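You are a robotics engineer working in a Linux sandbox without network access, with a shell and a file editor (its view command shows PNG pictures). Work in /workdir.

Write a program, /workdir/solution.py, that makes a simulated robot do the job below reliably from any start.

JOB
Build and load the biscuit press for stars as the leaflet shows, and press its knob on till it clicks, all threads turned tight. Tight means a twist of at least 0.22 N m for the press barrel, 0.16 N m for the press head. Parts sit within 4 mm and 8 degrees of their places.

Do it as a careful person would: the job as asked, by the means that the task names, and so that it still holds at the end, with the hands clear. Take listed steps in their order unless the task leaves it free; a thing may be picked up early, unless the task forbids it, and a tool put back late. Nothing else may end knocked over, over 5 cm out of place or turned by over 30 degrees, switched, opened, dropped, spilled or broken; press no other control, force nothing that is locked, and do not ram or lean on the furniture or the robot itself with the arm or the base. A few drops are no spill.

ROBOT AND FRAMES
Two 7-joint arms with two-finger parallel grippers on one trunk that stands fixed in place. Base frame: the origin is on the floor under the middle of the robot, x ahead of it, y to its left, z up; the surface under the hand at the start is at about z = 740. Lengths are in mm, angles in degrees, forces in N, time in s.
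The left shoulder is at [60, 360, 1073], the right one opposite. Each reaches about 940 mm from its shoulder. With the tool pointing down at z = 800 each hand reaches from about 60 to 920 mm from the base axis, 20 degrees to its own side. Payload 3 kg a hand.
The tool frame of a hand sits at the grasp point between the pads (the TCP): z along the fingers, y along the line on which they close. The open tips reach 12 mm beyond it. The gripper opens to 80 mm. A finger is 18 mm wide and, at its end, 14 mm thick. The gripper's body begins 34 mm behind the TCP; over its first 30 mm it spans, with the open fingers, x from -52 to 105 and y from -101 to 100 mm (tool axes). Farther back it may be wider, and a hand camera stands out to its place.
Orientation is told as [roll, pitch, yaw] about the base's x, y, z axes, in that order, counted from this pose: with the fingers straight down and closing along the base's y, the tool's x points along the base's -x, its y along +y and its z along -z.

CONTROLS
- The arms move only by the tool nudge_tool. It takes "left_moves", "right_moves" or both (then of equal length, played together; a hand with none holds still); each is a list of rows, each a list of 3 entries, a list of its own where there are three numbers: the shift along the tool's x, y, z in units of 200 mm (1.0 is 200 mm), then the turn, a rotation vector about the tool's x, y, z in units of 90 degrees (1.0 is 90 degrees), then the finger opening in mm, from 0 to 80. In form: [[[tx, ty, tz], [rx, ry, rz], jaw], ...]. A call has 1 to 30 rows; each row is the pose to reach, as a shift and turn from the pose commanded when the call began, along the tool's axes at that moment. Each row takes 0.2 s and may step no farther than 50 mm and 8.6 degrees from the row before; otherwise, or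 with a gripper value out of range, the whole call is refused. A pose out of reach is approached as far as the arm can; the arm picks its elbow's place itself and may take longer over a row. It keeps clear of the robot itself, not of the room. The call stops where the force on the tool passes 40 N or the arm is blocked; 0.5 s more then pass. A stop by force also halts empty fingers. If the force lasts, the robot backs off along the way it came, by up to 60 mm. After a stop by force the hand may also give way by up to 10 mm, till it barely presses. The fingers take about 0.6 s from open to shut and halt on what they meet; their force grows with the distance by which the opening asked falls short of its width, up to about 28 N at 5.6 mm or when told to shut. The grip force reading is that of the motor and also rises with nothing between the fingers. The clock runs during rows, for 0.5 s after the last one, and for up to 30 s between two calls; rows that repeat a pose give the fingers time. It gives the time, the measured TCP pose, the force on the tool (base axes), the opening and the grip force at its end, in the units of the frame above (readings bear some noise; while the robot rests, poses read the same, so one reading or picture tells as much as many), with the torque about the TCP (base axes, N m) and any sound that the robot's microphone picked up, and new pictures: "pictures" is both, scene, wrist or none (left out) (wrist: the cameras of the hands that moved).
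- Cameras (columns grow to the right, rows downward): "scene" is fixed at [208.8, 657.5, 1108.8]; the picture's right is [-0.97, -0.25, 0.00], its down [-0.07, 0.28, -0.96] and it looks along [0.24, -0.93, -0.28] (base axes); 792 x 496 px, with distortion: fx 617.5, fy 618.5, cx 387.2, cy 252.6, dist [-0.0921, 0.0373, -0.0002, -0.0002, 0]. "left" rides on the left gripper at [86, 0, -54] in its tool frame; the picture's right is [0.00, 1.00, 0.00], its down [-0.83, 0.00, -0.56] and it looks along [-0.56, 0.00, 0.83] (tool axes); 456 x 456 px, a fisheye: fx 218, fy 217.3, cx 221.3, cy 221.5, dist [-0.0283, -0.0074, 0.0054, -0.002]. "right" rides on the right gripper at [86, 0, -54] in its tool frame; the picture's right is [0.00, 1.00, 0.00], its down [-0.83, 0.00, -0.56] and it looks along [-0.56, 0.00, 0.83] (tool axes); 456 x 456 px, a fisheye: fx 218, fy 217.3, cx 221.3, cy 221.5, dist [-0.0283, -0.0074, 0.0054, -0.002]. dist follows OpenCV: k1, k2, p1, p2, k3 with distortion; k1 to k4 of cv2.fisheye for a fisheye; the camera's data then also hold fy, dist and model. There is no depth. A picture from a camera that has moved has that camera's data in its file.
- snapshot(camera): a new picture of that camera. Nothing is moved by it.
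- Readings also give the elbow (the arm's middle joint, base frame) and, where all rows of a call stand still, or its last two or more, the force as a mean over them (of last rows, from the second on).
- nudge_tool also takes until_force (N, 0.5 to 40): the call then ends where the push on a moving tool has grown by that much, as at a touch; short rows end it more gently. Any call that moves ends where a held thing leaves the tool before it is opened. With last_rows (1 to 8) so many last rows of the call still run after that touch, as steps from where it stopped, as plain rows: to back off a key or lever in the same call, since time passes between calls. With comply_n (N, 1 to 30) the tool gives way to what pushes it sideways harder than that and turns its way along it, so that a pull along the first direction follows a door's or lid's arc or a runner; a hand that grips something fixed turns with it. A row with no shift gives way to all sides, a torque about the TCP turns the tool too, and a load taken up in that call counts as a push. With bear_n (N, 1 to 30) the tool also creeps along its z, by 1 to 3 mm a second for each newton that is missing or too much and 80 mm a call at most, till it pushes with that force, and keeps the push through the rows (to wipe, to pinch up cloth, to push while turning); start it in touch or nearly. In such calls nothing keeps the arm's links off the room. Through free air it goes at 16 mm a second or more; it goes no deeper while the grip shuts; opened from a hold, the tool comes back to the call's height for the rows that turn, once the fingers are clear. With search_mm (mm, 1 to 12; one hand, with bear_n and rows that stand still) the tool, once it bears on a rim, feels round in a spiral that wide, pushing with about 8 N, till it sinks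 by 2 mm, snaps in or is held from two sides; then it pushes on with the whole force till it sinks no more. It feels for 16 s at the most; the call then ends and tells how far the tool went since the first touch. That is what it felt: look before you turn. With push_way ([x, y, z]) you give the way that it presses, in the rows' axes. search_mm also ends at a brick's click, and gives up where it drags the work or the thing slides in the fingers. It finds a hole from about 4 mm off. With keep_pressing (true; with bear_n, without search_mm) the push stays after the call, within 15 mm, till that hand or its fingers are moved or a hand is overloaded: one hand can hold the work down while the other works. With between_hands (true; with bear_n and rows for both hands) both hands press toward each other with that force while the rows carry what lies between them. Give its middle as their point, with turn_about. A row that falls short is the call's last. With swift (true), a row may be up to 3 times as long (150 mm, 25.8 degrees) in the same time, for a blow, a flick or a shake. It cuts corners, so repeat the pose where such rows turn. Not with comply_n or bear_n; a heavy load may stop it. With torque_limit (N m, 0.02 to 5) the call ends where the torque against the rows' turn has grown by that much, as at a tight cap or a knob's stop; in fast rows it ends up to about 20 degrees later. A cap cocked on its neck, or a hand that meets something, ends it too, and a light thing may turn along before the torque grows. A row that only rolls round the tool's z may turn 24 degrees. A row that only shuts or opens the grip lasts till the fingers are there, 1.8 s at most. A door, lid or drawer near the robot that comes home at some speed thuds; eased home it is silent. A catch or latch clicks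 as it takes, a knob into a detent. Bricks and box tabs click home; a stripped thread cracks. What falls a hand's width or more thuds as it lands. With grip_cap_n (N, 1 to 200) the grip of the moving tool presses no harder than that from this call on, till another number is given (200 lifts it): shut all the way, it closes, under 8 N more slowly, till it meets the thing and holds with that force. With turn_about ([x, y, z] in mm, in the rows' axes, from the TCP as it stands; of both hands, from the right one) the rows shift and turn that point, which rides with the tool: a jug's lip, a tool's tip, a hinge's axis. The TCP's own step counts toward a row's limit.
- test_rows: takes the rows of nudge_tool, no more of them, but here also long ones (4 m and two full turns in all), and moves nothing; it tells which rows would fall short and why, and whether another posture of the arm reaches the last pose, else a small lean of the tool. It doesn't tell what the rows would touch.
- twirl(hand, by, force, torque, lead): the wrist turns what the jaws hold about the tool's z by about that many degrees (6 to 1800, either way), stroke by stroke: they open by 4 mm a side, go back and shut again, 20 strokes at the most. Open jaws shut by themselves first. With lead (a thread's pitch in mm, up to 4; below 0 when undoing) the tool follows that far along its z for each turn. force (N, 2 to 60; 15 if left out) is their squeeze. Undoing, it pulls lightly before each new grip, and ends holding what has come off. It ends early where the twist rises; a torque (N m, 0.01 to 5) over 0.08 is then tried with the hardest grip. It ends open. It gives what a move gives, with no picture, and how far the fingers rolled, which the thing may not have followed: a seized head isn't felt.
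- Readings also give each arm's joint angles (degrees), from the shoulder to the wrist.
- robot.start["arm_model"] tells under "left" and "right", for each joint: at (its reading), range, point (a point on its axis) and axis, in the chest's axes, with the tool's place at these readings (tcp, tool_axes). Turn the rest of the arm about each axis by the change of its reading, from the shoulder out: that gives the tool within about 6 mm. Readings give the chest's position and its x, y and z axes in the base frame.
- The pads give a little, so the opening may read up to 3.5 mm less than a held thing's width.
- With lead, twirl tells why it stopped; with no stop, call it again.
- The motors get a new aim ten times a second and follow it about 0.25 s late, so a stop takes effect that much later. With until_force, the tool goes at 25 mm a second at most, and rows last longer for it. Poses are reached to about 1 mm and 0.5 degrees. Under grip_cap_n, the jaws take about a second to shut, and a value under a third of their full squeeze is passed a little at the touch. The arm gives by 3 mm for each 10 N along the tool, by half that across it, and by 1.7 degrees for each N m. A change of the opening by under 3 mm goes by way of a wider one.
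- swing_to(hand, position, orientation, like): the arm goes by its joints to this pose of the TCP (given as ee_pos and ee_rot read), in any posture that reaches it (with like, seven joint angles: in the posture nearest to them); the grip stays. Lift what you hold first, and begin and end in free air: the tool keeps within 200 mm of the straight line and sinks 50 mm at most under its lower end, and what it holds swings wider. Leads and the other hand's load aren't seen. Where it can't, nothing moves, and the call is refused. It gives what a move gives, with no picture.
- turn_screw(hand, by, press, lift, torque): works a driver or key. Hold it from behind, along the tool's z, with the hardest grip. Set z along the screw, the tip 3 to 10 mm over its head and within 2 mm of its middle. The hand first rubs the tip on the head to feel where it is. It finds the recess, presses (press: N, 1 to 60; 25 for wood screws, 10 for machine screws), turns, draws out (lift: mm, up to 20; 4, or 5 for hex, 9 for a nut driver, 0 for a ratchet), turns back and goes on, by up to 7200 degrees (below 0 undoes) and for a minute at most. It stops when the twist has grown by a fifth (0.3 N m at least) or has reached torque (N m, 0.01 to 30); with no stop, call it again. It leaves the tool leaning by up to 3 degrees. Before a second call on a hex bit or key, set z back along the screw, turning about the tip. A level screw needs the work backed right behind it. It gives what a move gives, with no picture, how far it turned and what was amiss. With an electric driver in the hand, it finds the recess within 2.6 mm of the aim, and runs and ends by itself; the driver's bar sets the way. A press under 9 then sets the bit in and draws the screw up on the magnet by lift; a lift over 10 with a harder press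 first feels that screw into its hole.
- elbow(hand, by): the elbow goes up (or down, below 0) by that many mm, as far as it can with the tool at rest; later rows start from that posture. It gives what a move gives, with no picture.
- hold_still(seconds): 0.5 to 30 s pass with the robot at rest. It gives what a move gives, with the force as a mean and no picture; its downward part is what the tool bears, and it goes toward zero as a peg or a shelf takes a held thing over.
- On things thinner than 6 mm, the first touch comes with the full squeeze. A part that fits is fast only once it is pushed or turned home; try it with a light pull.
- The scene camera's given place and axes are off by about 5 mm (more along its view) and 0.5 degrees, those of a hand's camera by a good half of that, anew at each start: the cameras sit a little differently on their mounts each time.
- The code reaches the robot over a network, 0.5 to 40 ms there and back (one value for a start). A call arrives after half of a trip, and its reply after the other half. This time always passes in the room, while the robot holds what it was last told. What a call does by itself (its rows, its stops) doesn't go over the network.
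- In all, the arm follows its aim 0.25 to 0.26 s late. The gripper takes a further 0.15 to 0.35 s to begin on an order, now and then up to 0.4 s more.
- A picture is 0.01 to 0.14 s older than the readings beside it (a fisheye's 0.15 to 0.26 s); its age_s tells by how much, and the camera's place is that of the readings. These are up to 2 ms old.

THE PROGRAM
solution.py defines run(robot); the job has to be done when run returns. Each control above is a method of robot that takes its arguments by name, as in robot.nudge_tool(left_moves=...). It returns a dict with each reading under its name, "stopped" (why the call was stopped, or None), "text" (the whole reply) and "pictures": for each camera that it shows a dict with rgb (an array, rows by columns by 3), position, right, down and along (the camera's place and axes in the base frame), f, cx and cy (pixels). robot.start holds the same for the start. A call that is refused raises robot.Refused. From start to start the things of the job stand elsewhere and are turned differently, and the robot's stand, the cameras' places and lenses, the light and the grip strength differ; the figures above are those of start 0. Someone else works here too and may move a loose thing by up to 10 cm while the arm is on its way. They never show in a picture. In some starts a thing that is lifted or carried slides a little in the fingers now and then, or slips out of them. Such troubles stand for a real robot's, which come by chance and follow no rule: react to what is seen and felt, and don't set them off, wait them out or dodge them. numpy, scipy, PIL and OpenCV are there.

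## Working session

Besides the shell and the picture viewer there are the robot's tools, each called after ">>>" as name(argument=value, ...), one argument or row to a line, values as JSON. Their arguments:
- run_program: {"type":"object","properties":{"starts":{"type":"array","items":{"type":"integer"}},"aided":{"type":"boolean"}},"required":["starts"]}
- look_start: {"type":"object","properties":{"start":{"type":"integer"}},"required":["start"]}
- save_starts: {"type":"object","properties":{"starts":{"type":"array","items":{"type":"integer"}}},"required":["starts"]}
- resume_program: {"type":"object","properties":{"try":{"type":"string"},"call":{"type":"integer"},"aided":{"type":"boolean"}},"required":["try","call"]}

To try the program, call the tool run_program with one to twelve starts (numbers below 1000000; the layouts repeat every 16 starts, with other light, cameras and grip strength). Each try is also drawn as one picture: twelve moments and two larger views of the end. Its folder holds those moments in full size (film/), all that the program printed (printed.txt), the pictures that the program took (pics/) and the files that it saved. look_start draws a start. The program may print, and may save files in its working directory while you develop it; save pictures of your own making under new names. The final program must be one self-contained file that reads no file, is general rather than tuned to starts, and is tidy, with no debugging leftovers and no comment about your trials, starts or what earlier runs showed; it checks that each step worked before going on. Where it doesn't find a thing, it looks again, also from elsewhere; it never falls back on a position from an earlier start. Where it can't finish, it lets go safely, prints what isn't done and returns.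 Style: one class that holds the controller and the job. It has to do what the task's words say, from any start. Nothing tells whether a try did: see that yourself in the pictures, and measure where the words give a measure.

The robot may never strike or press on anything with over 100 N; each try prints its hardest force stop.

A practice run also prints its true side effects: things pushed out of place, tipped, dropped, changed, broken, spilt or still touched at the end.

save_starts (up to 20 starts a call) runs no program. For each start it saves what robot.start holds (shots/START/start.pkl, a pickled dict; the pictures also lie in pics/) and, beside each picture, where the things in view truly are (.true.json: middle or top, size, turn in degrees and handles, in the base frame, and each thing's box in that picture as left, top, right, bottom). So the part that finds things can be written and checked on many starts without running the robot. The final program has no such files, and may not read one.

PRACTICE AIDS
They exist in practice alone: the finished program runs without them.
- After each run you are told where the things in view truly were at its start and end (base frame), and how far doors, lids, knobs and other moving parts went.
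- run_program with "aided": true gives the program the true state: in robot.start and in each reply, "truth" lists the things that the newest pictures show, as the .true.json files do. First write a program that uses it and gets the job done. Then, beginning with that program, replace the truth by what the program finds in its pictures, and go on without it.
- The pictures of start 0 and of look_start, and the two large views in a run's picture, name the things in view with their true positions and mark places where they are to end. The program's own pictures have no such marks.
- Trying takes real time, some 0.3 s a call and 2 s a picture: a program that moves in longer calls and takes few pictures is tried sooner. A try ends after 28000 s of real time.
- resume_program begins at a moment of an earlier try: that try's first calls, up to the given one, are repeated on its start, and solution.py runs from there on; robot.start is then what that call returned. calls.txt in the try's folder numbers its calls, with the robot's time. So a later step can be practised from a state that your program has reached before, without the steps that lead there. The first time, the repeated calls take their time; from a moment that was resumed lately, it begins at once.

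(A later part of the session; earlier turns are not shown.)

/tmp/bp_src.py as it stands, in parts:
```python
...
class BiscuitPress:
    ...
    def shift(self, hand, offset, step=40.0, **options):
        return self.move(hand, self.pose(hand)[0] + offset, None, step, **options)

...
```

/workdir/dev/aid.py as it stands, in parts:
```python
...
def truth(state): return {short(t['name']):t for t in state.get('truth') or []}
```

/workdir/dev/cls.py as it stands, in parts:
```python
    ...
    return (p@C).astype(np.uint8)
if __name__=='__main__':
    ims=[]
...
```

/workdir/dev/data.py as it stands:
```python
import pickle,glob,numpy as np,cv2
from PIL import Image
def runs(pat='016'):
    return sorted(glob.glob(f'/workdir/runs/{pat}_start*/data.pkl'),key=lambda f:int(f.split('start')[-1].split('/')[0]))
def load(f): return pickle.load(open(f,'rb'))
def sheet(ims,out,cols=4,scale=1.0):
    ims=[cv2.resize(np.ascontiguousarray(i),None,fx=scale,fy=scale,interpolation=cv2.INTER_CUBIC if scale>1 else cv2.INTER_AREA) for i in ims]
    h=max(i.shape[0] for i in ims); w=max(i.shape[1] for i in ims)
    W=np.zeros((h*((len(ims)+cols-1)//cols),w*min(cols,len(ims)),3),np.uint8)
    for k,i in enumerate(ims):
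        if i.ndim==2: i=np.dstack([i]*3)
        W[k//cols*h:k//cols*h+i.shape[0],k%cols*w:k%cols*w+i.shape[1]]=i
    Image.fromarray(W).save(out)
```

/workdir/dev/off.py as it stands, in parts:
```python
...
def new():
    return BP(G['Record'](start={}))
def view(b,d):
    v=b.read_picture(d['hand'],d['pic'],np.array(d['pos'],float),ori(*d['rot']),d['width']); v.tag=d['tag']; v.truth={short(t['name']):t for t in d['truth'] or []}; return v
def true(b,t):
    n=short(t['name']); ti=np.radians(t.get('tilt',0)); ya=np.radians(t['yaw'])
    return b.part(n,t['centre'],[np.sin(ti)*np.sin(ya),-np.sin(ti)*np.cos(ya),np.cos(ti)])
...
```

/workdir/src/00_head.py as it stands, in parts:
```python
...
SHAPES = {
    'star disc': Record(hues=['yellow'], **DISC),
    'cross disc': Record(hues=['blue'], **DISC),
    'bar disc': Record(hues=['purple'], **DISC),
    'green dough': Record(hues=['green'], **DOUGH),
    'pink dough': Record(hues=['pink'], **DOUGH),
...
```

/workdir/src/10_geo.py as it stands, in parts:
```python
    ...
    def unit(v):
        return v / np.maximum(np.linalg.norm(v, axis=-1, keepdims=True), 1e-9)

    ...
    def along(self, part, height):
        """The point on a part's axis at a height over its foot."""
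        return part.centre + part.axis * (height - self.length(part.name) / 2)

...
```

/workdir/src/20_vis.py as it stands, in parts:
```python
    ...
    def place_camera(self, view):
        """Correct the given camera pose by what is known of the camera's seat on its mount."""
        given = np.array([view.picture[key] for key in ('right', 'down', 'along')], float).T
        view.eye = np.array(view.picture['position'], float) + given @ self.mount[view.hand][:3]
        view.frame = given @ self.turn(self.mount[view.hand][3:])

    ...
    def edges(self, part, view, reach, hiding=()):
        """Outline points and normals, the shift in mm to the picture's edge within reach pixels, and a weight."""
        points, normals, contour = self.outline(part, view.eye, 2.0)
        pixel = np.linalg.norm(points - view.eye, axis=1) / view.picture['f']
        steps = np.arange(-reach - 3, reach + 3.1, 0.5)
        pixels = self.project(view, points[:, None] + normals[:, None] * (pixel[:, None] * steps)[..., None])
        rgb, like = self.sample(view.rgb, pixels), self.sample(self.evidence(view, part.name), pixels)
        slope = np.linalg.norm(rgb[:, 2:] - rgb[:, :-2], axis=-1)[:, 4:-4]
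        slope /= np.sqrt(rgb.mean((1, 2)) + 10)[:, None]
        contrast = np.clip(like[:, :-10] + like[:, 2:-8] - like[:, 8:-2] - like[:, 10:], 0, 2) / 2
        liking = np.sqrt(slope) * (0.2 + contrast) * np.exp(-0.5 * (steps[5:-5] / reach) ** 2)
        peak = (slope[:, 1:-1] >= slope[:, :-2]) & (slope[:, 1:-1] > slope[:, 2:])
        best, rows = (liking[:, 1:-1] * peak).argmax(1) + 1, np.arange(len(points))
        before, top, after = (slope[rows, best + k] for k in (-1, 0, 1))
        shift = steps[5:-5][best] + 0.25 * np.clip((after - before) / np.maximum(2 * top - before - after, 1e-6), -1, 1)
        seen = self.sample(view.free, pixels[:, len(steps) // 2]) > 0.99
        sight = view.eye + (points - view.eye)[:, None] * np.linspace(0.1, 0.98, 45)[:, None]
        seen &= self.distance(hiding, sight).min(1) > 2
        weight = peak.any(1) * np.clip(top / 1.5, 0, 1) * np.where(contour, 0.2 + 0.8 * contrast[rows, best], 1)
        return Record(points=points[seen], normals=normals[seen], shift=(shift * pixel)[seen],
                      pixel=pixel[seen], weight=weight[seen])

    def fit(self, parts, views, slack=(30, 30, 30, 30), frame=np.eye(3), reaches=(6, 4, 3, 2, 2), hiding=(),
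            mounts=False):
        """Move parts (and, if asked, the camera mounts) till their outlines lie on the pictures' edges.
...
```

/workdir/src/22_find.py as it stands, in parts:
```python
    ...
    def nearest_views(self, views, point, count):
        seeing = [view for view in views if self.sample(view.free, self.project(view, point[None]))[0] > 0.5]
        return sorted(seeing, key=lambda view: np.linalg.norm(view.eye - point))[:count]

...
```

>>> run_program(
  starts=[1,2,5,7,8,9],
  aided=true,
)

```text
start 1: the program ran to its end; ended at 141 s after 86 calls; force stops 0; side effects: none; picture: runs/018_start1/film.png
truly, at the start (base frame, mm): nose ring middle [551.0, 17.0, 752.0], turned 78.0 degrees; star disc middle [446.0, 246.0, 761.0], turned 103.0 degrees; chilled green dough middle [476.0, 133.0, 760.0], turned 160.0 degrees; chilled pink dough middle [430.0, 427.0, 760.0], turned 9.0 degrees; press piston middle [353.0, 19.0, 788.0], turned 32.0 degrees; press barrel middle [606.0, -142.0, 805.0], turned -17.0 degrees; press head middle [488.0, -317.0, 759.0], turned -143.0 degrees; press knob middle [657.0, -46.0, 755.0], turned 45.0 degrees; parts board middle [530.0, -185.0, 745.0], turned -90.0 degrees; bar disc middle [622.0, 285.0, 761.0], turned 103.0 degrees; cross disc middle [534.0, 265.0, 761.0], turned 103.0 degrees; disc board middle [525.0, 306.0, 749.0], turned -77.0 degrees; press leaflet middle [829.0, 64.0, 873.0], turned -81.0 degrees
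truly, at the end (base frame, mm): nose ring middle [551.0, 17.0, 752.0], turned 78.0 degrees; star disc middle [446.0, 246.0, 761.0], turned 103.0 degrees; chilled green dough middle [476.0, 133.0, 760.0], turned 160.0 degrees; chilled pink dough middle [422.0, 484.0, 761.0], turned 8.0 degrees; press piston middle [353.0, 19.0, 788.0], turned 32.0 degrees; press barrel middle [606.0, -142.0, 805.0], turned -17.0 degrees; press head middle [488.0, -317.0, 759.0], turned -143.0 degrees; press knob middle [657.0, -46.0, 755.0], turned 45.0 degrees; disc board middle [525.0, 306.0, 749.0], turned -77.0 degrees; cross disc middle [534.0, 265.0, 761.0], turned 103.0 degrees; bar disc middle [622.0, 285.0, 761.0], turned 103.0 degrees; parts board middle [530.0, -185.0, 745.0], turned -90.0 degrees
elbow min y -368.1

start 2: the program ran to its end; ended at 150 s after 88 calls; force stops 0; side effects: none; picture: runs/018_start2/film.png
truly, at the start (base frame, mm): nose ring middle [717.0, -196.0, 752.0], turned -93.0 degrees; star disc middle [584.0, 57.0, 761.0], turned 90.0 degrees; chilled green dough middle [623.0, 240.0, 760.0], turned -178.0 degrees; chilled pink dough middle [792.0, -84.0, 760.0], turned 124.0 degrees; press piston middle [625.0, -272.0, 798.0], turned 116.0 degrees; press barrel middle [884.0, -426.0, 765.0], turned 84.0 degrees; press head middle [537.0, -143.0, 753.0], turned -41.0 degrees; press knob middle [633.0, -146.0, 755.0], turned 15.0 degrees; cross disc middle [674.0, 56.0, 761.0], turned 90.0 degrees; disc board middle [675.0, 98.0, 749.0], turned -90.0 degrees; bar disc middle [764.0, 55.0, 761.0], turned 90.0 degrees; parts board middle [688.0, -363.0, 745.0], turned -94.0 degrees
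truly, at the end (base frame, mm): nose ring middle [717.0, -196.0, 752.0], turned -93.0 degrees; star disc middle [584.0, 57.0, 761.0], turned 90.0 degrees; chilled green dough middle [623.0, 240.0, 760.0], turned -178.0 degrees; chilled pink dough middle [792.0, -84.0, 760.0], turned 124.0 degrees; press piston middle [625.0, -272.0, 798.0], turned 116.0 degrees; press barrel middle [884.0, -426.0, 765.0], turned 84.0 degrees; press head middle [537.0, -143.0, 753.0], turned -41.0 degrees; press knob middle [633.0, -146.0, 755.0], turned 15.0 degrees; disc board middle [675.0, 98.0, 749.0], turned -90.0 degrees; cross disc middle [674.0, 56.0, 761.0], turned 90.0 degrees; bar disc middle [764.0, 55.0, 761.0], turned 90.0 degrees; parts board middle [688.0, -363.0, 745.0], turned -94.0 degrees; press leaflet middle [978.0, -95.0, 873.0], turned -92.0 degrees
elbow min y -378.8

start 5: the program ran to its end; ended at 142 s after 85 calls; force stops 0; side effects: none; picture: runs/018_start5/film.png
truly, at the start (base frame, mm): nose ring middle [628.0, 6.0, 752.0], turned 22.0 degrees; star disc middle [490.0, 263.0, 761.0], turned 90.0 degrees; chilled green dough middle [697.0, 127.0, 760.0], turned -55.0 degrees; chilled pink dough middle [493.0, 423.0, 760.0], turned -14.0 degrees; press piston middle [720.0, -63.0, 788.0], turned -122.0 degrees; press barrel middle [581.0, -123.0, 805.0], turned -85.0 degrees; press head middle [625.0, -304.0, 761.0], turned 173.0 degrees; press knob middle [515.0, 31.0, 755.0], turned -174.0 degrees; bar disc middle [670.0, 263.0, 761.0], turned 90.0 degrees; cross disc middle [580.0, 263.0, 761.0], turned 90.0 degrees; press leaflet middle [871.0, 82.0, 873.0], turned -91.0 degrees; disc board middle [580.0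, 305.0, 749.0], turned -90.0 degrees; parts board middle [580.0, -185.0, 745.0], turned -90.0 degrees
truly, at the end (base frame, mm): nose ring middle [628.0, 6.0, 752.0], turned 22.0 degrees; star disc middle [490.0, 263.0, 761.0], turned 90.0 degrees; chilled green dough middle [697.0, 127.0, 760.0], turned -55.0 degrees; chilled pink dough middle [493.0, 423.0, 760.0], turned -14.0 degrees; press piston middle [720.0, -63.0, 788.0], turned -122.0 degrees; press barrel middle [581.0, -123.0, 805.0], turned -85.0 degrees; press head middle [559.0, -369.0, 753.0], turned 157.0 degrees; press knob middle [515.0, 31.0, 755.0], turned -174.0 degrees; disc board middle [580.0, 305.0, 749.0], turned -90.0 degrees; cross disc middle [580.0, 263.0, 761.0], turned 90.0 degrees; bar disc middle [670.0, 263.0, 761.0], turned 90.0 degrees; parts board middle [580.0, -185.0, 745.0], turned -90.0 degrees
elbow min y -384.6

start 7: the program ran to its end; ended at 144 s after 85 calls; force stops 0; side effects: none; picture: runs/018_start7/film.png
truly, at the start (base frame, mm): nose ring middle [590.0, -121.0, 752.0], turned -134.0 degrees; star disc middle [453.0, 60.0, 761.0], turned 90.0 degrees; chilled green dough middle [588.0, -15.0, 760.0], turned -137.0 degrees; chilled pink dough middle [396.0, -89.0, 760.0], turned 141.0 degrees; press piston middle [467.0, -479.0, 798.0], turned -116.0 degrees; press barrel middle [415.0, -230.0, 795.0], turned 51.0 degrees; press head middle [523.0, -316.0, 763.0], turned -65.0 degrees; press knob middle [615.0, -516.0, 756.0], turned -21.0 degrees; cross disc middle [543.0, 60.0, 761.0], turned 90.0 degrees; bar disc middle [633.0, 60.0, 761.0], turned 90.0 degrees; disc board middle [543.0, 102.0, 749.0], turned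 -90.0 degrees; parts board middle [526.0, -378.0, 745.0], turned -96.0 degrees; press leaflet middle [830.0, -183.0, 873.0], turned -99.0 degrees
truly, at the end (base frame, mm): nose ring middle [590.0, -121.0, 752.0], turned -134.0 degrees; star disc middle [453.0, 60.0, 761.0], turned 90.0 degrees; chilled green dough middle [588.0, -15.0, 760.0], turned -137.0 degrees; chilled pink dough middle [396.0, -89.0, 760.0], turned 141.0 degrees; press piston middle [467.0, -479.0, 798.0], turned -116.0 degrees; press barrel middle [415.0, -230.0, 795.0], turned 51.0 degrees; press head middle [523.0, -316.0, 763.0], turned -65.0 degrees; press knob middle [615.0, -516.0, 756.0], turned -21.0 degrees; cross disc middle [543.0, 60.0, 761.0], turned 90.0 degrees; disc board middle [543.0, 102.0, 749.0], turned -90.0 degrees; bar disc middle [633.0, 60.0, 761.0], turned 90.0 degrees; parts board middle [526.0, -378.0, 745.0], turned -96.0 degrees; press leaflet middle [830.0, -183.0, 873.0], turned -99.0 degrees
elbow min y -472.7

start 8: the program ran to its end; ended at 155 s after 90 calls; force stops 0; side effects: none; picture: runs/018_start8/film.png
truly, at the start (base frame, mm): nose ring middle [623.0, 4.0, 752.0], turned -109.0 degrees; star disc middle [540.0, 113.0, 761.0], turned 90.0 degrees; chilled green dough middle [717.0, 12.0, 760.0], turned -4.0 degrees; chilled pink dough middle [604.0, 208.0, 770.0], turned 131.0 degrees; press piston middle [483.0, -35.0, 788.0], turned 127.0 degrees; press barrel middle [674.0, -121.0, 795.0], turned 166.0 degrees; press head middle [529.0, -466.0, 759.0], turned 144.0 degrees; press knob middle [748.0, -190.0, 755.0], turned -48.0 degrees; cross disc middle [630.0, 113.0, 761.0], turned 90.0 degrees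; disc board middle [630.0, 155.0, 749.0], turned -90.0 degrees; parts board middle [625.0, -339.0, 745.0], turned -91.0 degrees; bar disc middle [720.0, 113.0, 761.0], turned 90.0 degrees
truly, at the end (base frame, mm): nose ring middle [623.0, 4.0, 752.0], turned -109.0 degrees; star disc middle [540.0, 113.0, 761.0], turned 90.0 degrees; chilled green dough middle [752.0, -86.0, 761.0], turned 41.0 degrees; chilled pink dough middle [604.0, 208.0, 770.0], turned 131.0 degrees; press piston middle [483.0, -35.0, 788.0], turned 127.0 degrees; press barrel middle [674.0, -121.0, 795.0], turned 166.0 degrees; press head middle [529.0, -466.0, 759.0], turned 144.0 degrees; press knob middle [748.0, -190.0, 755.0], turned -48.0 degrees; cross disc middle [630.0, 113.0, 761.0], turned 90.0 degrees; disc board middle [630.0, 155.0, 749.0], turned -90.0 degrees; bar disc middle [720.0, 113.0, 761.0], turned 90.0 degrees; parts board middle [625.0, -339.0, 745.0], turned -91.0 degrees; press leaflet middle [928.0, -74.0, 873.0], turned -98.0 degrees
elbow min y -402.1

start 9: the program ran to its end; ended at 141 s after 86 calls; force stops 0; side effects: none; picture: runs/018_start9/film.png
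truly, at the start (base frame, mm): nose ring middle [416.0, 9.0, 752.0], turned -3.0 degrees; star disc middle [440.0, 213.0, 761.0], turned 90.0 degrees; chilled green dough middle [355.0, 239.0, 760.0], turned 174.0 degrees; chilled pink dough middle [670.0, 94.0, 760.0], turned 7.0 degrees; press piston middle [578.0, 110.0, 788.0], turned -70.0 degrees; press barrel middle [544.0, -56.0, 765.0], turned 180.0 degrees; press head middle [597.0, -48.0, 753.0], turned 170.0 degrees; press knob middle [459.0, 113.0, 755.0], turned -1.0 degrees; parts board middle [524.0, -236.0, 745.0], turned -88.0 degrees; press leaflet middle [830.0, -44.0, 873.0], turned -91.0 degrees; cross disc middle [530.0, 213.0, 761.0], turned 90.0 degrees; disc board middle [530.0, 255.0, 749.0], turned -90.0 degrees; bar disc middle [620.0, 213.0, 761.0], turned 90.0 degrees
truly, at the end (base frame, mm): nose ring middle [416.0, 9.0, 752.0], turned -3.0 degrees; star disc middle [440.0, 213.0, 761.0], turned 90.0 degrees; chilled green dough middle [355.0, 239.0, 760.0], turned 174.0 degrees; chilled pink dough middle [670.0, 94.0, 760.0], turned 7.0 degrees; press piston middle [578.0, 110.0, 788.0], turned -70.0 degrees; press barrel middle [544.0, -56.0, 765.0], turned 180.0 degrees; press head middle [597.0, -48.0, 753.0], turned 170.0 degrees; press knob middle [459.0, 113.0, 755.0], turned -1.0 degrees; bar disc middle [620.0, 213.0, 761.0], turned 90.0 degrees; cross disc middle [530.0, 213.0, 761.0], turned 90.0 degrees; disc board middle [530.0, 255.0, 749.0], turned -90.0 degrees; press leaflet middle [830.0, -44.0, 873.0], turned -91.0 degrees; parts board middle [524.0, -236.0, 745.0], turned -88.0 degrees
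elbow min y -373.3
```

```bash
cd /workdir/dev; cat > t5.py <<'E'
from off import *
COL=['star disc','cross disc','bar disc','green dough','pink dough','head']
def prep(f):
    D=load(f); b=new(); V=[view(b,d) for d in D]; T={}
    for v in V[::-1]: T.update(v.truth)
    return b,V,T
def calib(b,V,T,slack,tags,names=COL):
    b.mount={h:np.zeros(6) for h in b.mount}
    for v in V: b.place_camera(v)
    moved={n for v in V for n in v.truth if np.linalg.norm(np.subtract(v.truth[n]['centre'],T[n]['centre']))>2}
    P=b.fit([true(b,T[n]) for n in names if n not in moved and not 2<T[n]['tilt']<85],[v for v in V if tags is None or v.tag in tags],slack=slack,reaches=(8,6,4,3,2,2),mounts=True)
    for v in V: b.place_camera(v)
    return dict(b.mount),P
CAM=np.array([[0,1,0],[-.83,0,-.56],[-.56,0,.83]]).T
def at(m,p):
    return CAM@m[:3]+np.cross(CAM@np.radians(m[3:]),np.array(p)-[86,0,-54])
if __name__=='__main__':
  for f in runs('018'):
    b,V,T=prep(f)
    m0,_=calib(b,V,T,(.02,.02,.02,.05),None)
    for slack,tags in (((10,10,10,5),('cal','survey')),((10,10,10,5),('cal',)),((10,10,.1,.1),('cal','survey'))):
        m,P=calib(b,V,T,slack,tags)
        print(f[-16:-9],slack[2],len(tags),*[at(m[h]-m0[h],p) for h in m for p in ([0,0,0],[0,0,100])],'part err',np.mean([p.centre-T[p.name]['centre'] for p in P],0))
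E
python3 t5.py
```

```text
_start1 10 2 [-0.25  1.09  0.42] [-0.22  0.96  0.42] [ 1.31  0.86 -1.92] [ 1.6   0.41 -1.92] part err [ 0.51  1.16 -0.08]
_start1 10 1 [-0.15  1.39 -0.33] [ 0.08  1.04 -0.33] [ 0.36 -0.22 -4.08] [ 0.25 -0.62 -4.08] part err [ 0.29  1.83 -0.62]
_start1 0.1 2 [-0.26  1.08 -0.15] [-0.17  1.02 -0.15] [ 2.03  1.35 -3.85] [ 1.82  0.65 -3.85] part err [ 0.33  0.92 -0.01]
_start2 10 2 [ 0.2  -0.54  0.21] [ 0.21 -0.45  0.21] [ 0.09  1.45 -0.64] [ 0.3   1.24 -0.64] part err [-0.54  0.09  0.37]
_start2 10 1 [-0.16 -0.5   0.19] [ 0.09 -0.48  0.19] [-0.17  1.53 -0.72] [ 0.33  1.26 -0.72] part err [-0.35 -0.05  0.12]
_start2 0.1 2 [ 0.18 -0.56  0.36] [ 0.18 -0.46  0.36] [ 0.15  1.38 -0.45] [ 0.27  1.2  -0.45] part err [-0.74  0.    0.  ]
_start5 10 2 [0.44 0.11 0.65] [0.45 0.02 0.65] [-1.96 -0.39  0.71] [-1.45 -0.47  0.71] part err [-0.29  0.4  -0.04]
_start5 10 1 [0.4  0.29 0.46] [0.53 0.05 0.46] [-1.78  0.81 -0.2 ] [-2.03  0.48 -0.2 ] part err [-0.18  0.33 -0.2 ]
_start5 0.1 2 [0.66 0.06 0.23] [0.57 0.06 0.23] [-2.24  0.03 -0.59] [-1.62 -0.12 -0.59] part err [-0.61  0.04 -0.01]
_start7 10 2 [ 0.2  -0.17 -0.6 ] [ 0.28 -0.09 -0.6 ] [ 1.39  0.14 -0.44] [ 1.17  0.01 -0.44] part err [-0.32 -0.41 -0.16]
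_start7 10 1 [ 0.12 -0.1  -0.7 ] [ 0.26 -0.03 -0.7 ] [ 1.25  0.12 -0.62] [ 1.35 -0.   -0.62] part err [-0.21 -0.59 -0.33]
_start7 0.1 2 [ 0.23 -0.15 -0.57] [ 0.19 -0.06 -0.57] [ 1.34  0.09 -0.61] [ 1.14 -0.03 -0.61] part err [-0.3  -0.39 -0.  ]
_start8 10 2 [ 0.43  0.02 -0.9 ] [ 0.41  0.2  -0.9 ] [-1.43  0.41 -0.15] [-1.15  0.38 -0.15] part err [0.14 0.83 1.28]
_start8 10 1 [ 0.28  0.24 -0.6 ] [ 0.4   0.14 -0.6 ] [-1.29  0.43 -0.05] [-1.2   0.3  -0.05] part err [0.28 0.61 0.59]
_start8 0.1 2 [ 0.56  0.03 -0.1 ] [ 0.48  0.16 -0.1 ] [-1.11  0.42  0.46] [-0.94  0.41  0.46] part err [-0.15  0.5   0.01]
_start9 10 2 [0.96 0.1  0.27] [0.8  0.13 0.27] [-0.38  0.66  0.08] [-0.22  0.63  0.08] part err [-0.37  0.57 -0.23]
_start9 10 1 [0.53 0.23 0.27] [0.74 0.15 0.27] [-0.53  0.83 -0.21] [-0.22  0.67 -0.21] part err [-0.32  0.6  -0.14]
_start9 0.1 2 [1.12 0.12 0.14] [0.84 0.18 0.14] [-0.25  0.65 -0.34] [-0.2   0.62 -0.34] part err [-0.41  0.57 -0.01]
```

```bash
cd /workdir/dev; cat > t6.py <<'E'
from t5 import *
for f in runs('018')[1:4:2]+runs('018')[5:]:
    b,V,T=prep(f)
    m0,P=calib(b,V,T,(3,3,.02,.05),None); print(f,m0,[p.centre-T[p.name]['centre'] for p in P])
    for v in V:
        if v.tag=='survey': continue
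        out=[]
        for p in P:
            if np.linalg.norm(p.centre-v.eye)<230 and b.nearest_views([v],p.centre,1):
                q,=b.fit([p],[v],(10,10,.01,.01),reaches=(3,2,2)); r,=b.fit([p],[v],(10,10,10,.01),reaches=(3,2,2))
                if q.match>.3: out.append(f"{p.name[:5]} {(q.centre-p.centre)[:2]} z{(r.centre-p.centre)[2]:.1f}")
        print(' ',v.hand[0],v.tag[:5],*out)
E
python3 t6.py
```

```text
/workdir/runs/018_start2/data.pkl {'left': array([-0.38,  1.64, -5.35, -0.21,  0.13,  0.23]), 'right': array([ 1.63, -1.36,  3.36, -0.08, -0.16,  0.14])} [array([-0.37, -0.37,  0.  ]), array([-0.53, -0.01,  0.  ]), array([-0.75,  0.25,  0.  ]), array([-0.91, -0.46, -0.  ]), array([-0.79,  0.53,  0.  ]), array([-0.55,  0.54, -0.  ])]
  l cal star  [ 0.01 -0.33] z0.1 cross [ 0.36 -0.31] z-1.2
  l cal star  [-0.09 -0.  ] z0.2 cross [-0.16  0.12] z-3.1
  l cal star  [ 0.1  -0.07] z-0.7 cross [-0.03 -0.15] z-1.7
  l cal star  [ 0.39 -0.16] z-1.1 cross [ 0.54 -0.07] z-1.0 bar d [1.28 0.66] z-2.8
  l cal star  [ 0.25 -0.17] z0.9 cross [0.08 0.06] z-1.6
  r cal head [-0.16  0.08] z-1.3
  r cal head [-1.11  0.64] z-1.5
  r cal head [-0.24 -0.06] z-0.8
  r cal head [0.03 0.97] z-0.8
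  r cal head [-0.62  1.37] z-1.8
  r pink  bar d [0.7 0.8] z-0.7 pink  [-0.48  0.21] z-1.7
  r pink  pink  [-0.68 -0.03] z-1.7
  r head head [-0.55  0.47] z-1.2
  r head head [-0.06 -0.45] z-1.0
  r knob star  [-0.29  1.1 ] z-1.4 head [0.1  0.39] z-1.5
  r knob head [ 0.56 -0.06] z0.9
  r barre
  r barre
  r pisto head [ 0.48 -0.55] z0.8
  r pisto
  r ring pink  [0.22 0.15] z-0.6
  r ring
  l star  star  [-0.26  0.02] z-0.5 cross [-0.47 -0.25] z-2.2 green [-0.21  0.83] z-1.0
  l star  star  [-0.35  0.23] z-0.6
  l green green [0.05 0.17] z-1.0
  l green star  [0.14 0.11] z-1.9 green [ 0.1  -0.15] z-0.2
/workdir/runs/018_start7/data.pkl {'left': array([ 4.22, -2.91, -3.37, -0.57,  0.03,  0.25]), 'right': array([ 2.64,  0.03,  2.1 , -0.26, -0.03, -0.01])} [array([-0.58,  0.01,  0.  ]), array([-0.39, -0.11,  0.  ]), array([-0.19, -0.34,  0.  ]), array([-0.76, -0.57,  0.  ]), array([-0.81, -0.48, -0.  ]), array([-0.49, -0.91, -0.01])]
  l cal cross [-0.14  0.27] z0.5 bar d [ 0.15 -0.39] z-0.9
  l cal star  [-0.47  0.03] z-3.0 cross [ 0.19 -0.48] z0.3 bar d [ 0.81 -0.16] z-1.4 green [ 1.08 -0.5 ] z-4.4
  l cal star  [0.34 0.19] z-0.2 cross [0.14 0.01] z-1.4 bar d [ 0.36 -0.18] z-1.1 green [ 0.66 -0.49] z-1.5
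  l cal cross [1.13 1.  ] z-1.7 bar d [0.59 1.01] z-1.1 green [1.23 1.8 ] z-1.1
  l cal star  [-0.93  0.46] z0.6 cross [0.75 0.52] z0.2 bar d [0.44 0.41] z-0.2 green [1.16 0.46] z-1.9
  r cal pink  [ 0.41 -0.37] z-4.8
  r cal pink  [-0.07 -0.31] z-1.4
  r cal pink  [-0.08 -0.01] z-1.4
  r cal pink  [-0.18  0.16] z-1.0
  r cal pink  [-0.33  0.23] z-0.5
  r green star  [-0.73 -0.09] z-0.3 cross [-0.52 -0.31] z-0.8 bar d [-0.42 -0.15] z-0.9 green [-0.22 -0.05] z-1.4
  r green cross [-0.67  0.42] z-0.9 bar d [-0.18  0.27] z-0.4 green [-0.14 -0.17] z-0.6
  r pink  pink  [0.17 0.11] z-1.6
  r pink  pink  [-0.12 -0.24] z-1.6
  r head head [-0.02  0.21] z-0.4
  r head head [0.29 0.19] z-0.8
  r knob
  r knob
  r barre
  r barre
  r pisto
  r pisto
  r ring cross [-0.39  0.65] z-0.5 green [-0.16  0.42] z-0.3
  r ring green [-0.01  1.46] z0.2
  l star  star  [ 0.02 -0.06] z-0.3 cross [-0.1  -0.46] z-1.8
  l star  star  [0.45 0.12] z0.5 pink  [0.5  0.49] z-0.8
/workdir/runs/018_start9/data.pkl {'left': array([-0.31,  1.96, -1.16, -0.1 , -0.07,  0.03]), 'right': array([-2.46,  2.46,  2.76, -0.26,  0.3 , -0.22])} [array([-0.54,  0.57,  0.  ]), array([-0.58,  0.63, -0.  ]), array([-0.7 ,  0.62, -0.  ]), array([-0.56,  0.51, -0.  ]), array([-0.57,  0.6 ,  0.  ]), array([-0.75,  0.56, -0.  ])]
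  l cal cross [0.15 0.33] z-0.5 bar d [0.22 0.02] z-4.8
  l cal star  [-0.34  0.05] z-1.4 cross [-0.02  0.2 ] z1.6 bar d [-0.51  0.34] z-1.7 pink  [-0.94  0.87] z-1.6
  l cal star  [0.32 0.02] z0.3 cross [-0.13  0.06] z-2.4 bar d [ 0.39 -0.1 ] z-1.3
  l cal star  [-0.46 -0.39] z-1.2 cross [0.03 0.08] z-0.5 bar d [-0.02  0.48] z-2.6
  l cal star  [-0.59 -0.42] z-1.1 cross [-0.18 -0.11] z0.4 bar d [ 0.09 -0.19] z-3.2
  r cal head [0.6  0.22] z-3.7
  r cal head [0.51 0.92] z-1.9
  r cal head [-0.08  0.05] z-1.4
  r cal head [ 0.59 -0.18] z-0.7
  r cal pink  [ 0.68 -0.65] z-0.3 head [1.36 0.16] z-1.7
  r head pink  [0.71 0.51] z-1.0 head [0.03 0.29] z-2.4
  r head head [ 0.19 -0.12] z-0.7
  r barre head [-0.18  0.24] z-2.0
  r barre head [ 0.03 -0.08] z-1.2
  r ring
  r ring head [-0.21  0.49] z-2.1
  l star  star  [0.13 0.2 ] z0.0 cross [ 0.14 -0.16] z-1.2 green [0.06 0.13] z-0.9
  l star  star  [-0.08  0.37] z-0.2 green [-0.07 -0.01] z-0.6
  l green star  [ 0.38 -0.07] z-1.6 green [-0.23  0.68] z-1.6
  l green star  [0.32 0.09] z-1.0 green [-0.64 -0.11] z-1.2
  l pink  bar d [0.14 0.24] z-1.7 pink  [-0.21  0.36] z-1.5
  l pink  pink  [-0.38 -0.13] z-1.2 head [-0.07 -0.16] z0.0
  l knob star  [-0.14 -0.19] z0.5 cross [-0.35 -0.14] z-1.1 bar d [0.27 0.2 ] z-1.1
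  l knob star  [-0.11  0.15] z-0.7 cross [-0.11 -0.1 ] z-1.1
  l pisto cross [0.07 0.16] z-0.1 bar d [-0.31  0.05] z-5.1
  l pisto cross [-0.39 -0.74] z-5.7
```

```bash
cd /workdir/src; python3 - <<'E'
s=open('20_vis.py').read()
s=s.replace('''        slope = np.linalg.norm(rgb[:, 2:] - rgb[:, :-2], axis=-1)[:, 4:-4]
        slope /= np.sqrt(rgb.mean((1, 2)) + 10)[:, None]
''','''        own = self.unit((rgb * like[..., None] ** 2).sum((0, 1)))
        change = (rgb[:, 2:] - rgb[:, :-2])[:, 4:-4] / np.sqrt(rgb.mean((1, 2)) + 10)[:, None, None]
        slope = np.linalg.norm(change - 0.85 * (change @ own)[..., None] * own, axis=-1)
''')
s=s.replace("np.clip(top / 1.5, 0, 1)","np.clip(top / 0.5, 0, 1)")
open('20_vis.py','w').write(s)
E
cd ../dev; cat > t7.py <<'E'
from t5 import *
S={}
for f in runs('018'):
    b,V,T=prep(f)
    m0,P=calib(b,V,T,(.02,.02,.02,.05),None); 
    m,P=calib(b,V,T,(3,3,.02,.05),None); print(f[-16:-9],np.mean([p.centre-T[p.name]['centre'] for p in P],0),*[at(m[h]-m0[h],[0,0,0]) for h in m])
    for v in V:
        if v.tag=='survey': continue
        for n,t in v.truth.items():
            if n not in SHAPES or 2<t['tilt']<85 or t['tilt']>95: continue
            p=true(b,t)
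            if np.linalg.norm(p.centre-v.eye)<230 and b.nearest_views([v],p.centre,1):
                e=b.edges(p,v,2); q=e.points-b.along(p,0); z=q@p.axis; out=b.unit(q-z[:,None]*p.axis); r=np.sum(q*out,1)
                for k in range(len(z)):
                    S.setdefault((n,round(r[k]/2)*2,round(z[k]/2)*2 if abs(e.normals[k]@p.axis)>.02 else -1),[]).append((e.shift[k],e.weight[k],e.normals[k]@out[k],e.normals[k]@p.axis,r[k],z[k]))
for k in sorted(S):
    a=np.array(S[k])
    if len(a)>25: print(k,len(a),'r %.1f z %.1f nr %.2f nz %.2f'%tuple(a[:,[4,5,2,3]].mean(0)),'shift %.2f sd %.2f w %.2f'%(np.average(a[:,0],weights=a[:,1]),np.sqrt(np.cov(a[:,0],aweights=a[:,1])),a[:,1].mean()))
E
python3 t7.py
```

```text
_start1 [ 0.47  0.91 -0.  ] [ 0.07  1.01 -0.03] [-0.95  0.08 -0.25]
_start2 [-0.64 -0.06 -0.  ] [ 0.2  -0.43  0.41] [ 0.28  0.78 -0.06]
_start5 [-0.74  0.13 -0.  ] [ 0.54 -0.01  0.19] [ 0.43  0.47 -0.11]
_start7 [-0.1  -0.49 -0.  ] [ 0.14 -0.16 -0.18] [ 0.48 -0.3  -0.15]
_start8 [-0.14  0.37  0.  ] [ 0.28  0.14 -0.08] [-0.21  0.31 -0.07]
_start9 [-0.56  0.5  -0.  ] [0.62 0.21 0.14] [ 0.11  0.7  -0.13]
('bar disc', 24, -1) 66 r 24.5 z 3.0 nr 1.00 nz -0.00 shift 0.31 sd 0.64 w 0.99
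('bar disc', 24, 0) 739 r 24.4 z 0.3 nr 0.88 nz -0.39 shift -0.14 sd 0.59 w 0.97
('bar disc', 24, 6) 918 r 24.4 z 5.7 nr 0.83 nz 0.48 shift -0.11 sd 0.53 w 0.97
('barrel', 24, -1) 1067 r 25.0 z 54.5 nr 1.00 nz -0.00 shift 0.06 sd 0.92 w 0.82
('barrel', 24, 0) 916 r 24.9 z 0.2 nr 0.72 nz -0.52 shift -0.51 sd 0.89 w 0.52
('barrel', 24, 110) 915 r 24.9 z 109.8 nr 0.76 nz 0.56 shift -0.11 sd 0.69 w 0.72
('barrel', 26, -1) 773 r 25.0 z 50.7 nr 1.00 nz -0.00 shift -0.06 sd 0.78 w 0.76
('cross disc', 24, -1) 204 r 24.5 z 3.1 nr 1.00 nz 0.00 shift 0.33 sd 0.70 w 0.93
('cross disc', 24, 0) 1659 r 24.4 z 0.3 nr 0.90 nz -0.37 shift -0.05 sd 0.70 w 0.94
('cross disc', 24, 6) 2404 r 24.4 z 5.7 nr 0.85 nz 0.44 shift 0.01 sd 0.60 w 0.92
('green dough', 18, 0) 81 r 18.3 z 0.1 nr 0.27 nz -0.95 shift 0.79 sd 0.44 w 0.98
('green dough', 18, 40) 123 r 18.5 z 39.8 nr 0.34 nz 0.93 shift -0.48 sd 0.69 w 0.89
('green dough', 20, -1) 697 r 20.5 z 19.1 nr 1.00 nz -0.00 shift -0.01 sd 0.75 w 0.98
('green dough', 20, 0) 160 r 19.4 z 0.7 nr 0.63 nz -0.77 shift -0.02 sd 0.71 w 0.94
('green dough', 20, 2) 612 r 20.3 z 2.1 nr 0.93 nz -0.30 shift -0.05 sd 0.69 w 0.94
('green dough', 20, 38) 681 r 20.2 z 38.1 nr 0.91 nz 0.37 shift -0.42 sd 0.66 w 0.94
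('green dough', 20, 40) 159 r 19.4 z 39.3 nr 0.63 nz 0.77 shift -0.41 sd 0.80 w 0.80
('head', 6, 26) 671 r 6.7 z 26.0 nr 0.92 nz 0.04 shift -0.17 sd 0.73 w 0.92
('head', 28, -1) 170 r 29.0 z 8.6 nr 1.00 nz -0.00 shift -0.02 sd 0.80 w 0.75
('head', 28, 0) 750 r 29.0 z 0.8 nr 0.95 nz -0.25 shift -0.03 sd 0.83 w 0.57
('head', 28, 18) 1636 r 28.9 z 17.4 nr 0.91 nz 0.36 shift -0.25 sd 0.76 w 0.82
('head', 30, -1) 67 r 29.0 z 9.0 nr 1.00 nz 0.00 shift -0.34 sd 0.75 w 0.81
('knob', 10, 0) 342 r 10.9 z 0.3 nr 0.86 nz -0.47 shift 0.54 sd 0.74 w 0.23
('knob', 16, 26) 57 r 16.9 z 26.8 nr 0.84 nz 0.55 shift -0.30 sd 0.64 w 0.69
('knob', 16, 28) 161 r 16.2 z 27.7 nr 0.74 nz 0.67 shift -0.52 sd 0.61 w 0.68
('knob', 18, -1) 33 r 18.0 z 22.0 nr 1.00 nz -0.00 shift -0.23 sd 0.67 w 0.79
('knob', 18, 18) 101 r 17.5 z 18.3 nr 0.92 nz -0.38 shift 0.46 sd 0.83 w 0.46
('knob', 18, 20) 161 r 17.9 z 19.9 nr 0.98 nz -0.16 shift -0.24 sd 0.75 w 0.70
('knob', 18, 24) 161 r 17.9 z 24.2 nr 0.98 nz 0.17 shift 0.04 sd 0.72 w 0.80
('knob', 18, 26) 163 r 17.3 z 25.9 nr 0.91 nz 0.42 shift -0.11 sd 0.73 w 0.73
('pink dough', 18, 40) 57 r 18.9 z 39.7 nr 0.46 nz 0.89 shift -0.08 sd 0.31 w 0.94
('pink dough', 20, -1) 682 r 20.5 z 19.4 nr 1.00 nz -0.00 shift -0.03 sd 0.73 w 0.95
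('pink dough', 20, 0) 100 r 19.5 z 0.8 nr 0.68 nz -0.73 shift -0.55 sd 0.47 w 0.84
('pink dough', 20, 2) 710 r 20.3 z 2.0 nr 0.93 nz -0.32 shift -0.24 sd 0.68 w 0.82
('pink dough', 20, 38) 839 r 20.2 z 38.1 nr 0.90 nz 0.38 shift -0.26 sd 0.69 w 0.96
('pink dough', 20, 40) 241 r 19.4 z 39.3 nr 0.63 nz 0.77 shift -0.14 sd 0.54 w 0.97
('piston', 4, -1) 51 r 4.0 z 91.2 nr 1.00 nz 0.00 shift -0.05 sd 0.50 w 0.81
('piston', 4, 96) 154 r 3.9 z 96.8 nr 0.79 nz 0.56 shift -0.46 sd 0.52 w 0.59
('piston', 6, -1) 888 r 6.0 z 54.9 nr 1.00 nz 0.00 shift -0.20 sd 0.62 w 0.60
('piston', 6, 84) 130 r 5.9 z 84.7 nr 0.87 nz 0.37 shift -0.39 sd 0.62 w 0.67
('piston', 20, -1) 106 r 21.0 z 3.4 nr 1.00 nz -0.00 shift 0.04 sd 0.71 w 0.86
('piston', 20, 0) 1034 r 21.0 z 0.3 nr 0.91 nz -0.34 shift -0.54 sd 0.80 w 0.72
('piston', 20, 8) 1056 r 20.9 z 7.7 nr 0.89 nz 0.38 shift 1.08 sd 0.79 w 0.66
('piston', 22, -1) 39 r 21.0 z 4.0 nr 1.00 nz 0.00 shift -0.16 sd 0.83 w 0.86
('ring', 28, -1) 314 r 29.0 z 14.3 nr 1.00 nz 0.00 shift -0.23 sd 0.86 w 0.66
('ring', 28, 0) 1148 r 29.0 z 0.4 nr 0.93 nz -0.30 shift -0.06 sd 1.00 w 0.10
('ring', 28, 24) 3372 r 29.0 z 23.9 nr 0.85 nz 0.31 shift 0.07 sd 0.68 w 0.92
('ring', 30, -1) 165 r 29.0 z 13.9 nr 1.00 nz 0.00 shift -0.06 sd 0.86 w 0.61
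('ring', 30, 24) 1254 r 29.0 z 24.0 nr 0.87 nz 0.18 shift 0.03 sd 0.68 w 0.99
('star disc', 24, -1) 197 r 24.5 z 2.8 nr 1.00 nz -0.00 shift -0.09 sd 0.68 w 0.84
('star disc', 24, 0) 1585 r 24.5 z 0.3 nr 0.93 nz -0.31 shift -0.34 sd 0.67 w 0.89
('star disc', 24, 6) 2775 r 24.4 z 5.7 nr 0.89 nz 0.38 shift -0.21 sd 0.69 w 0.83
```

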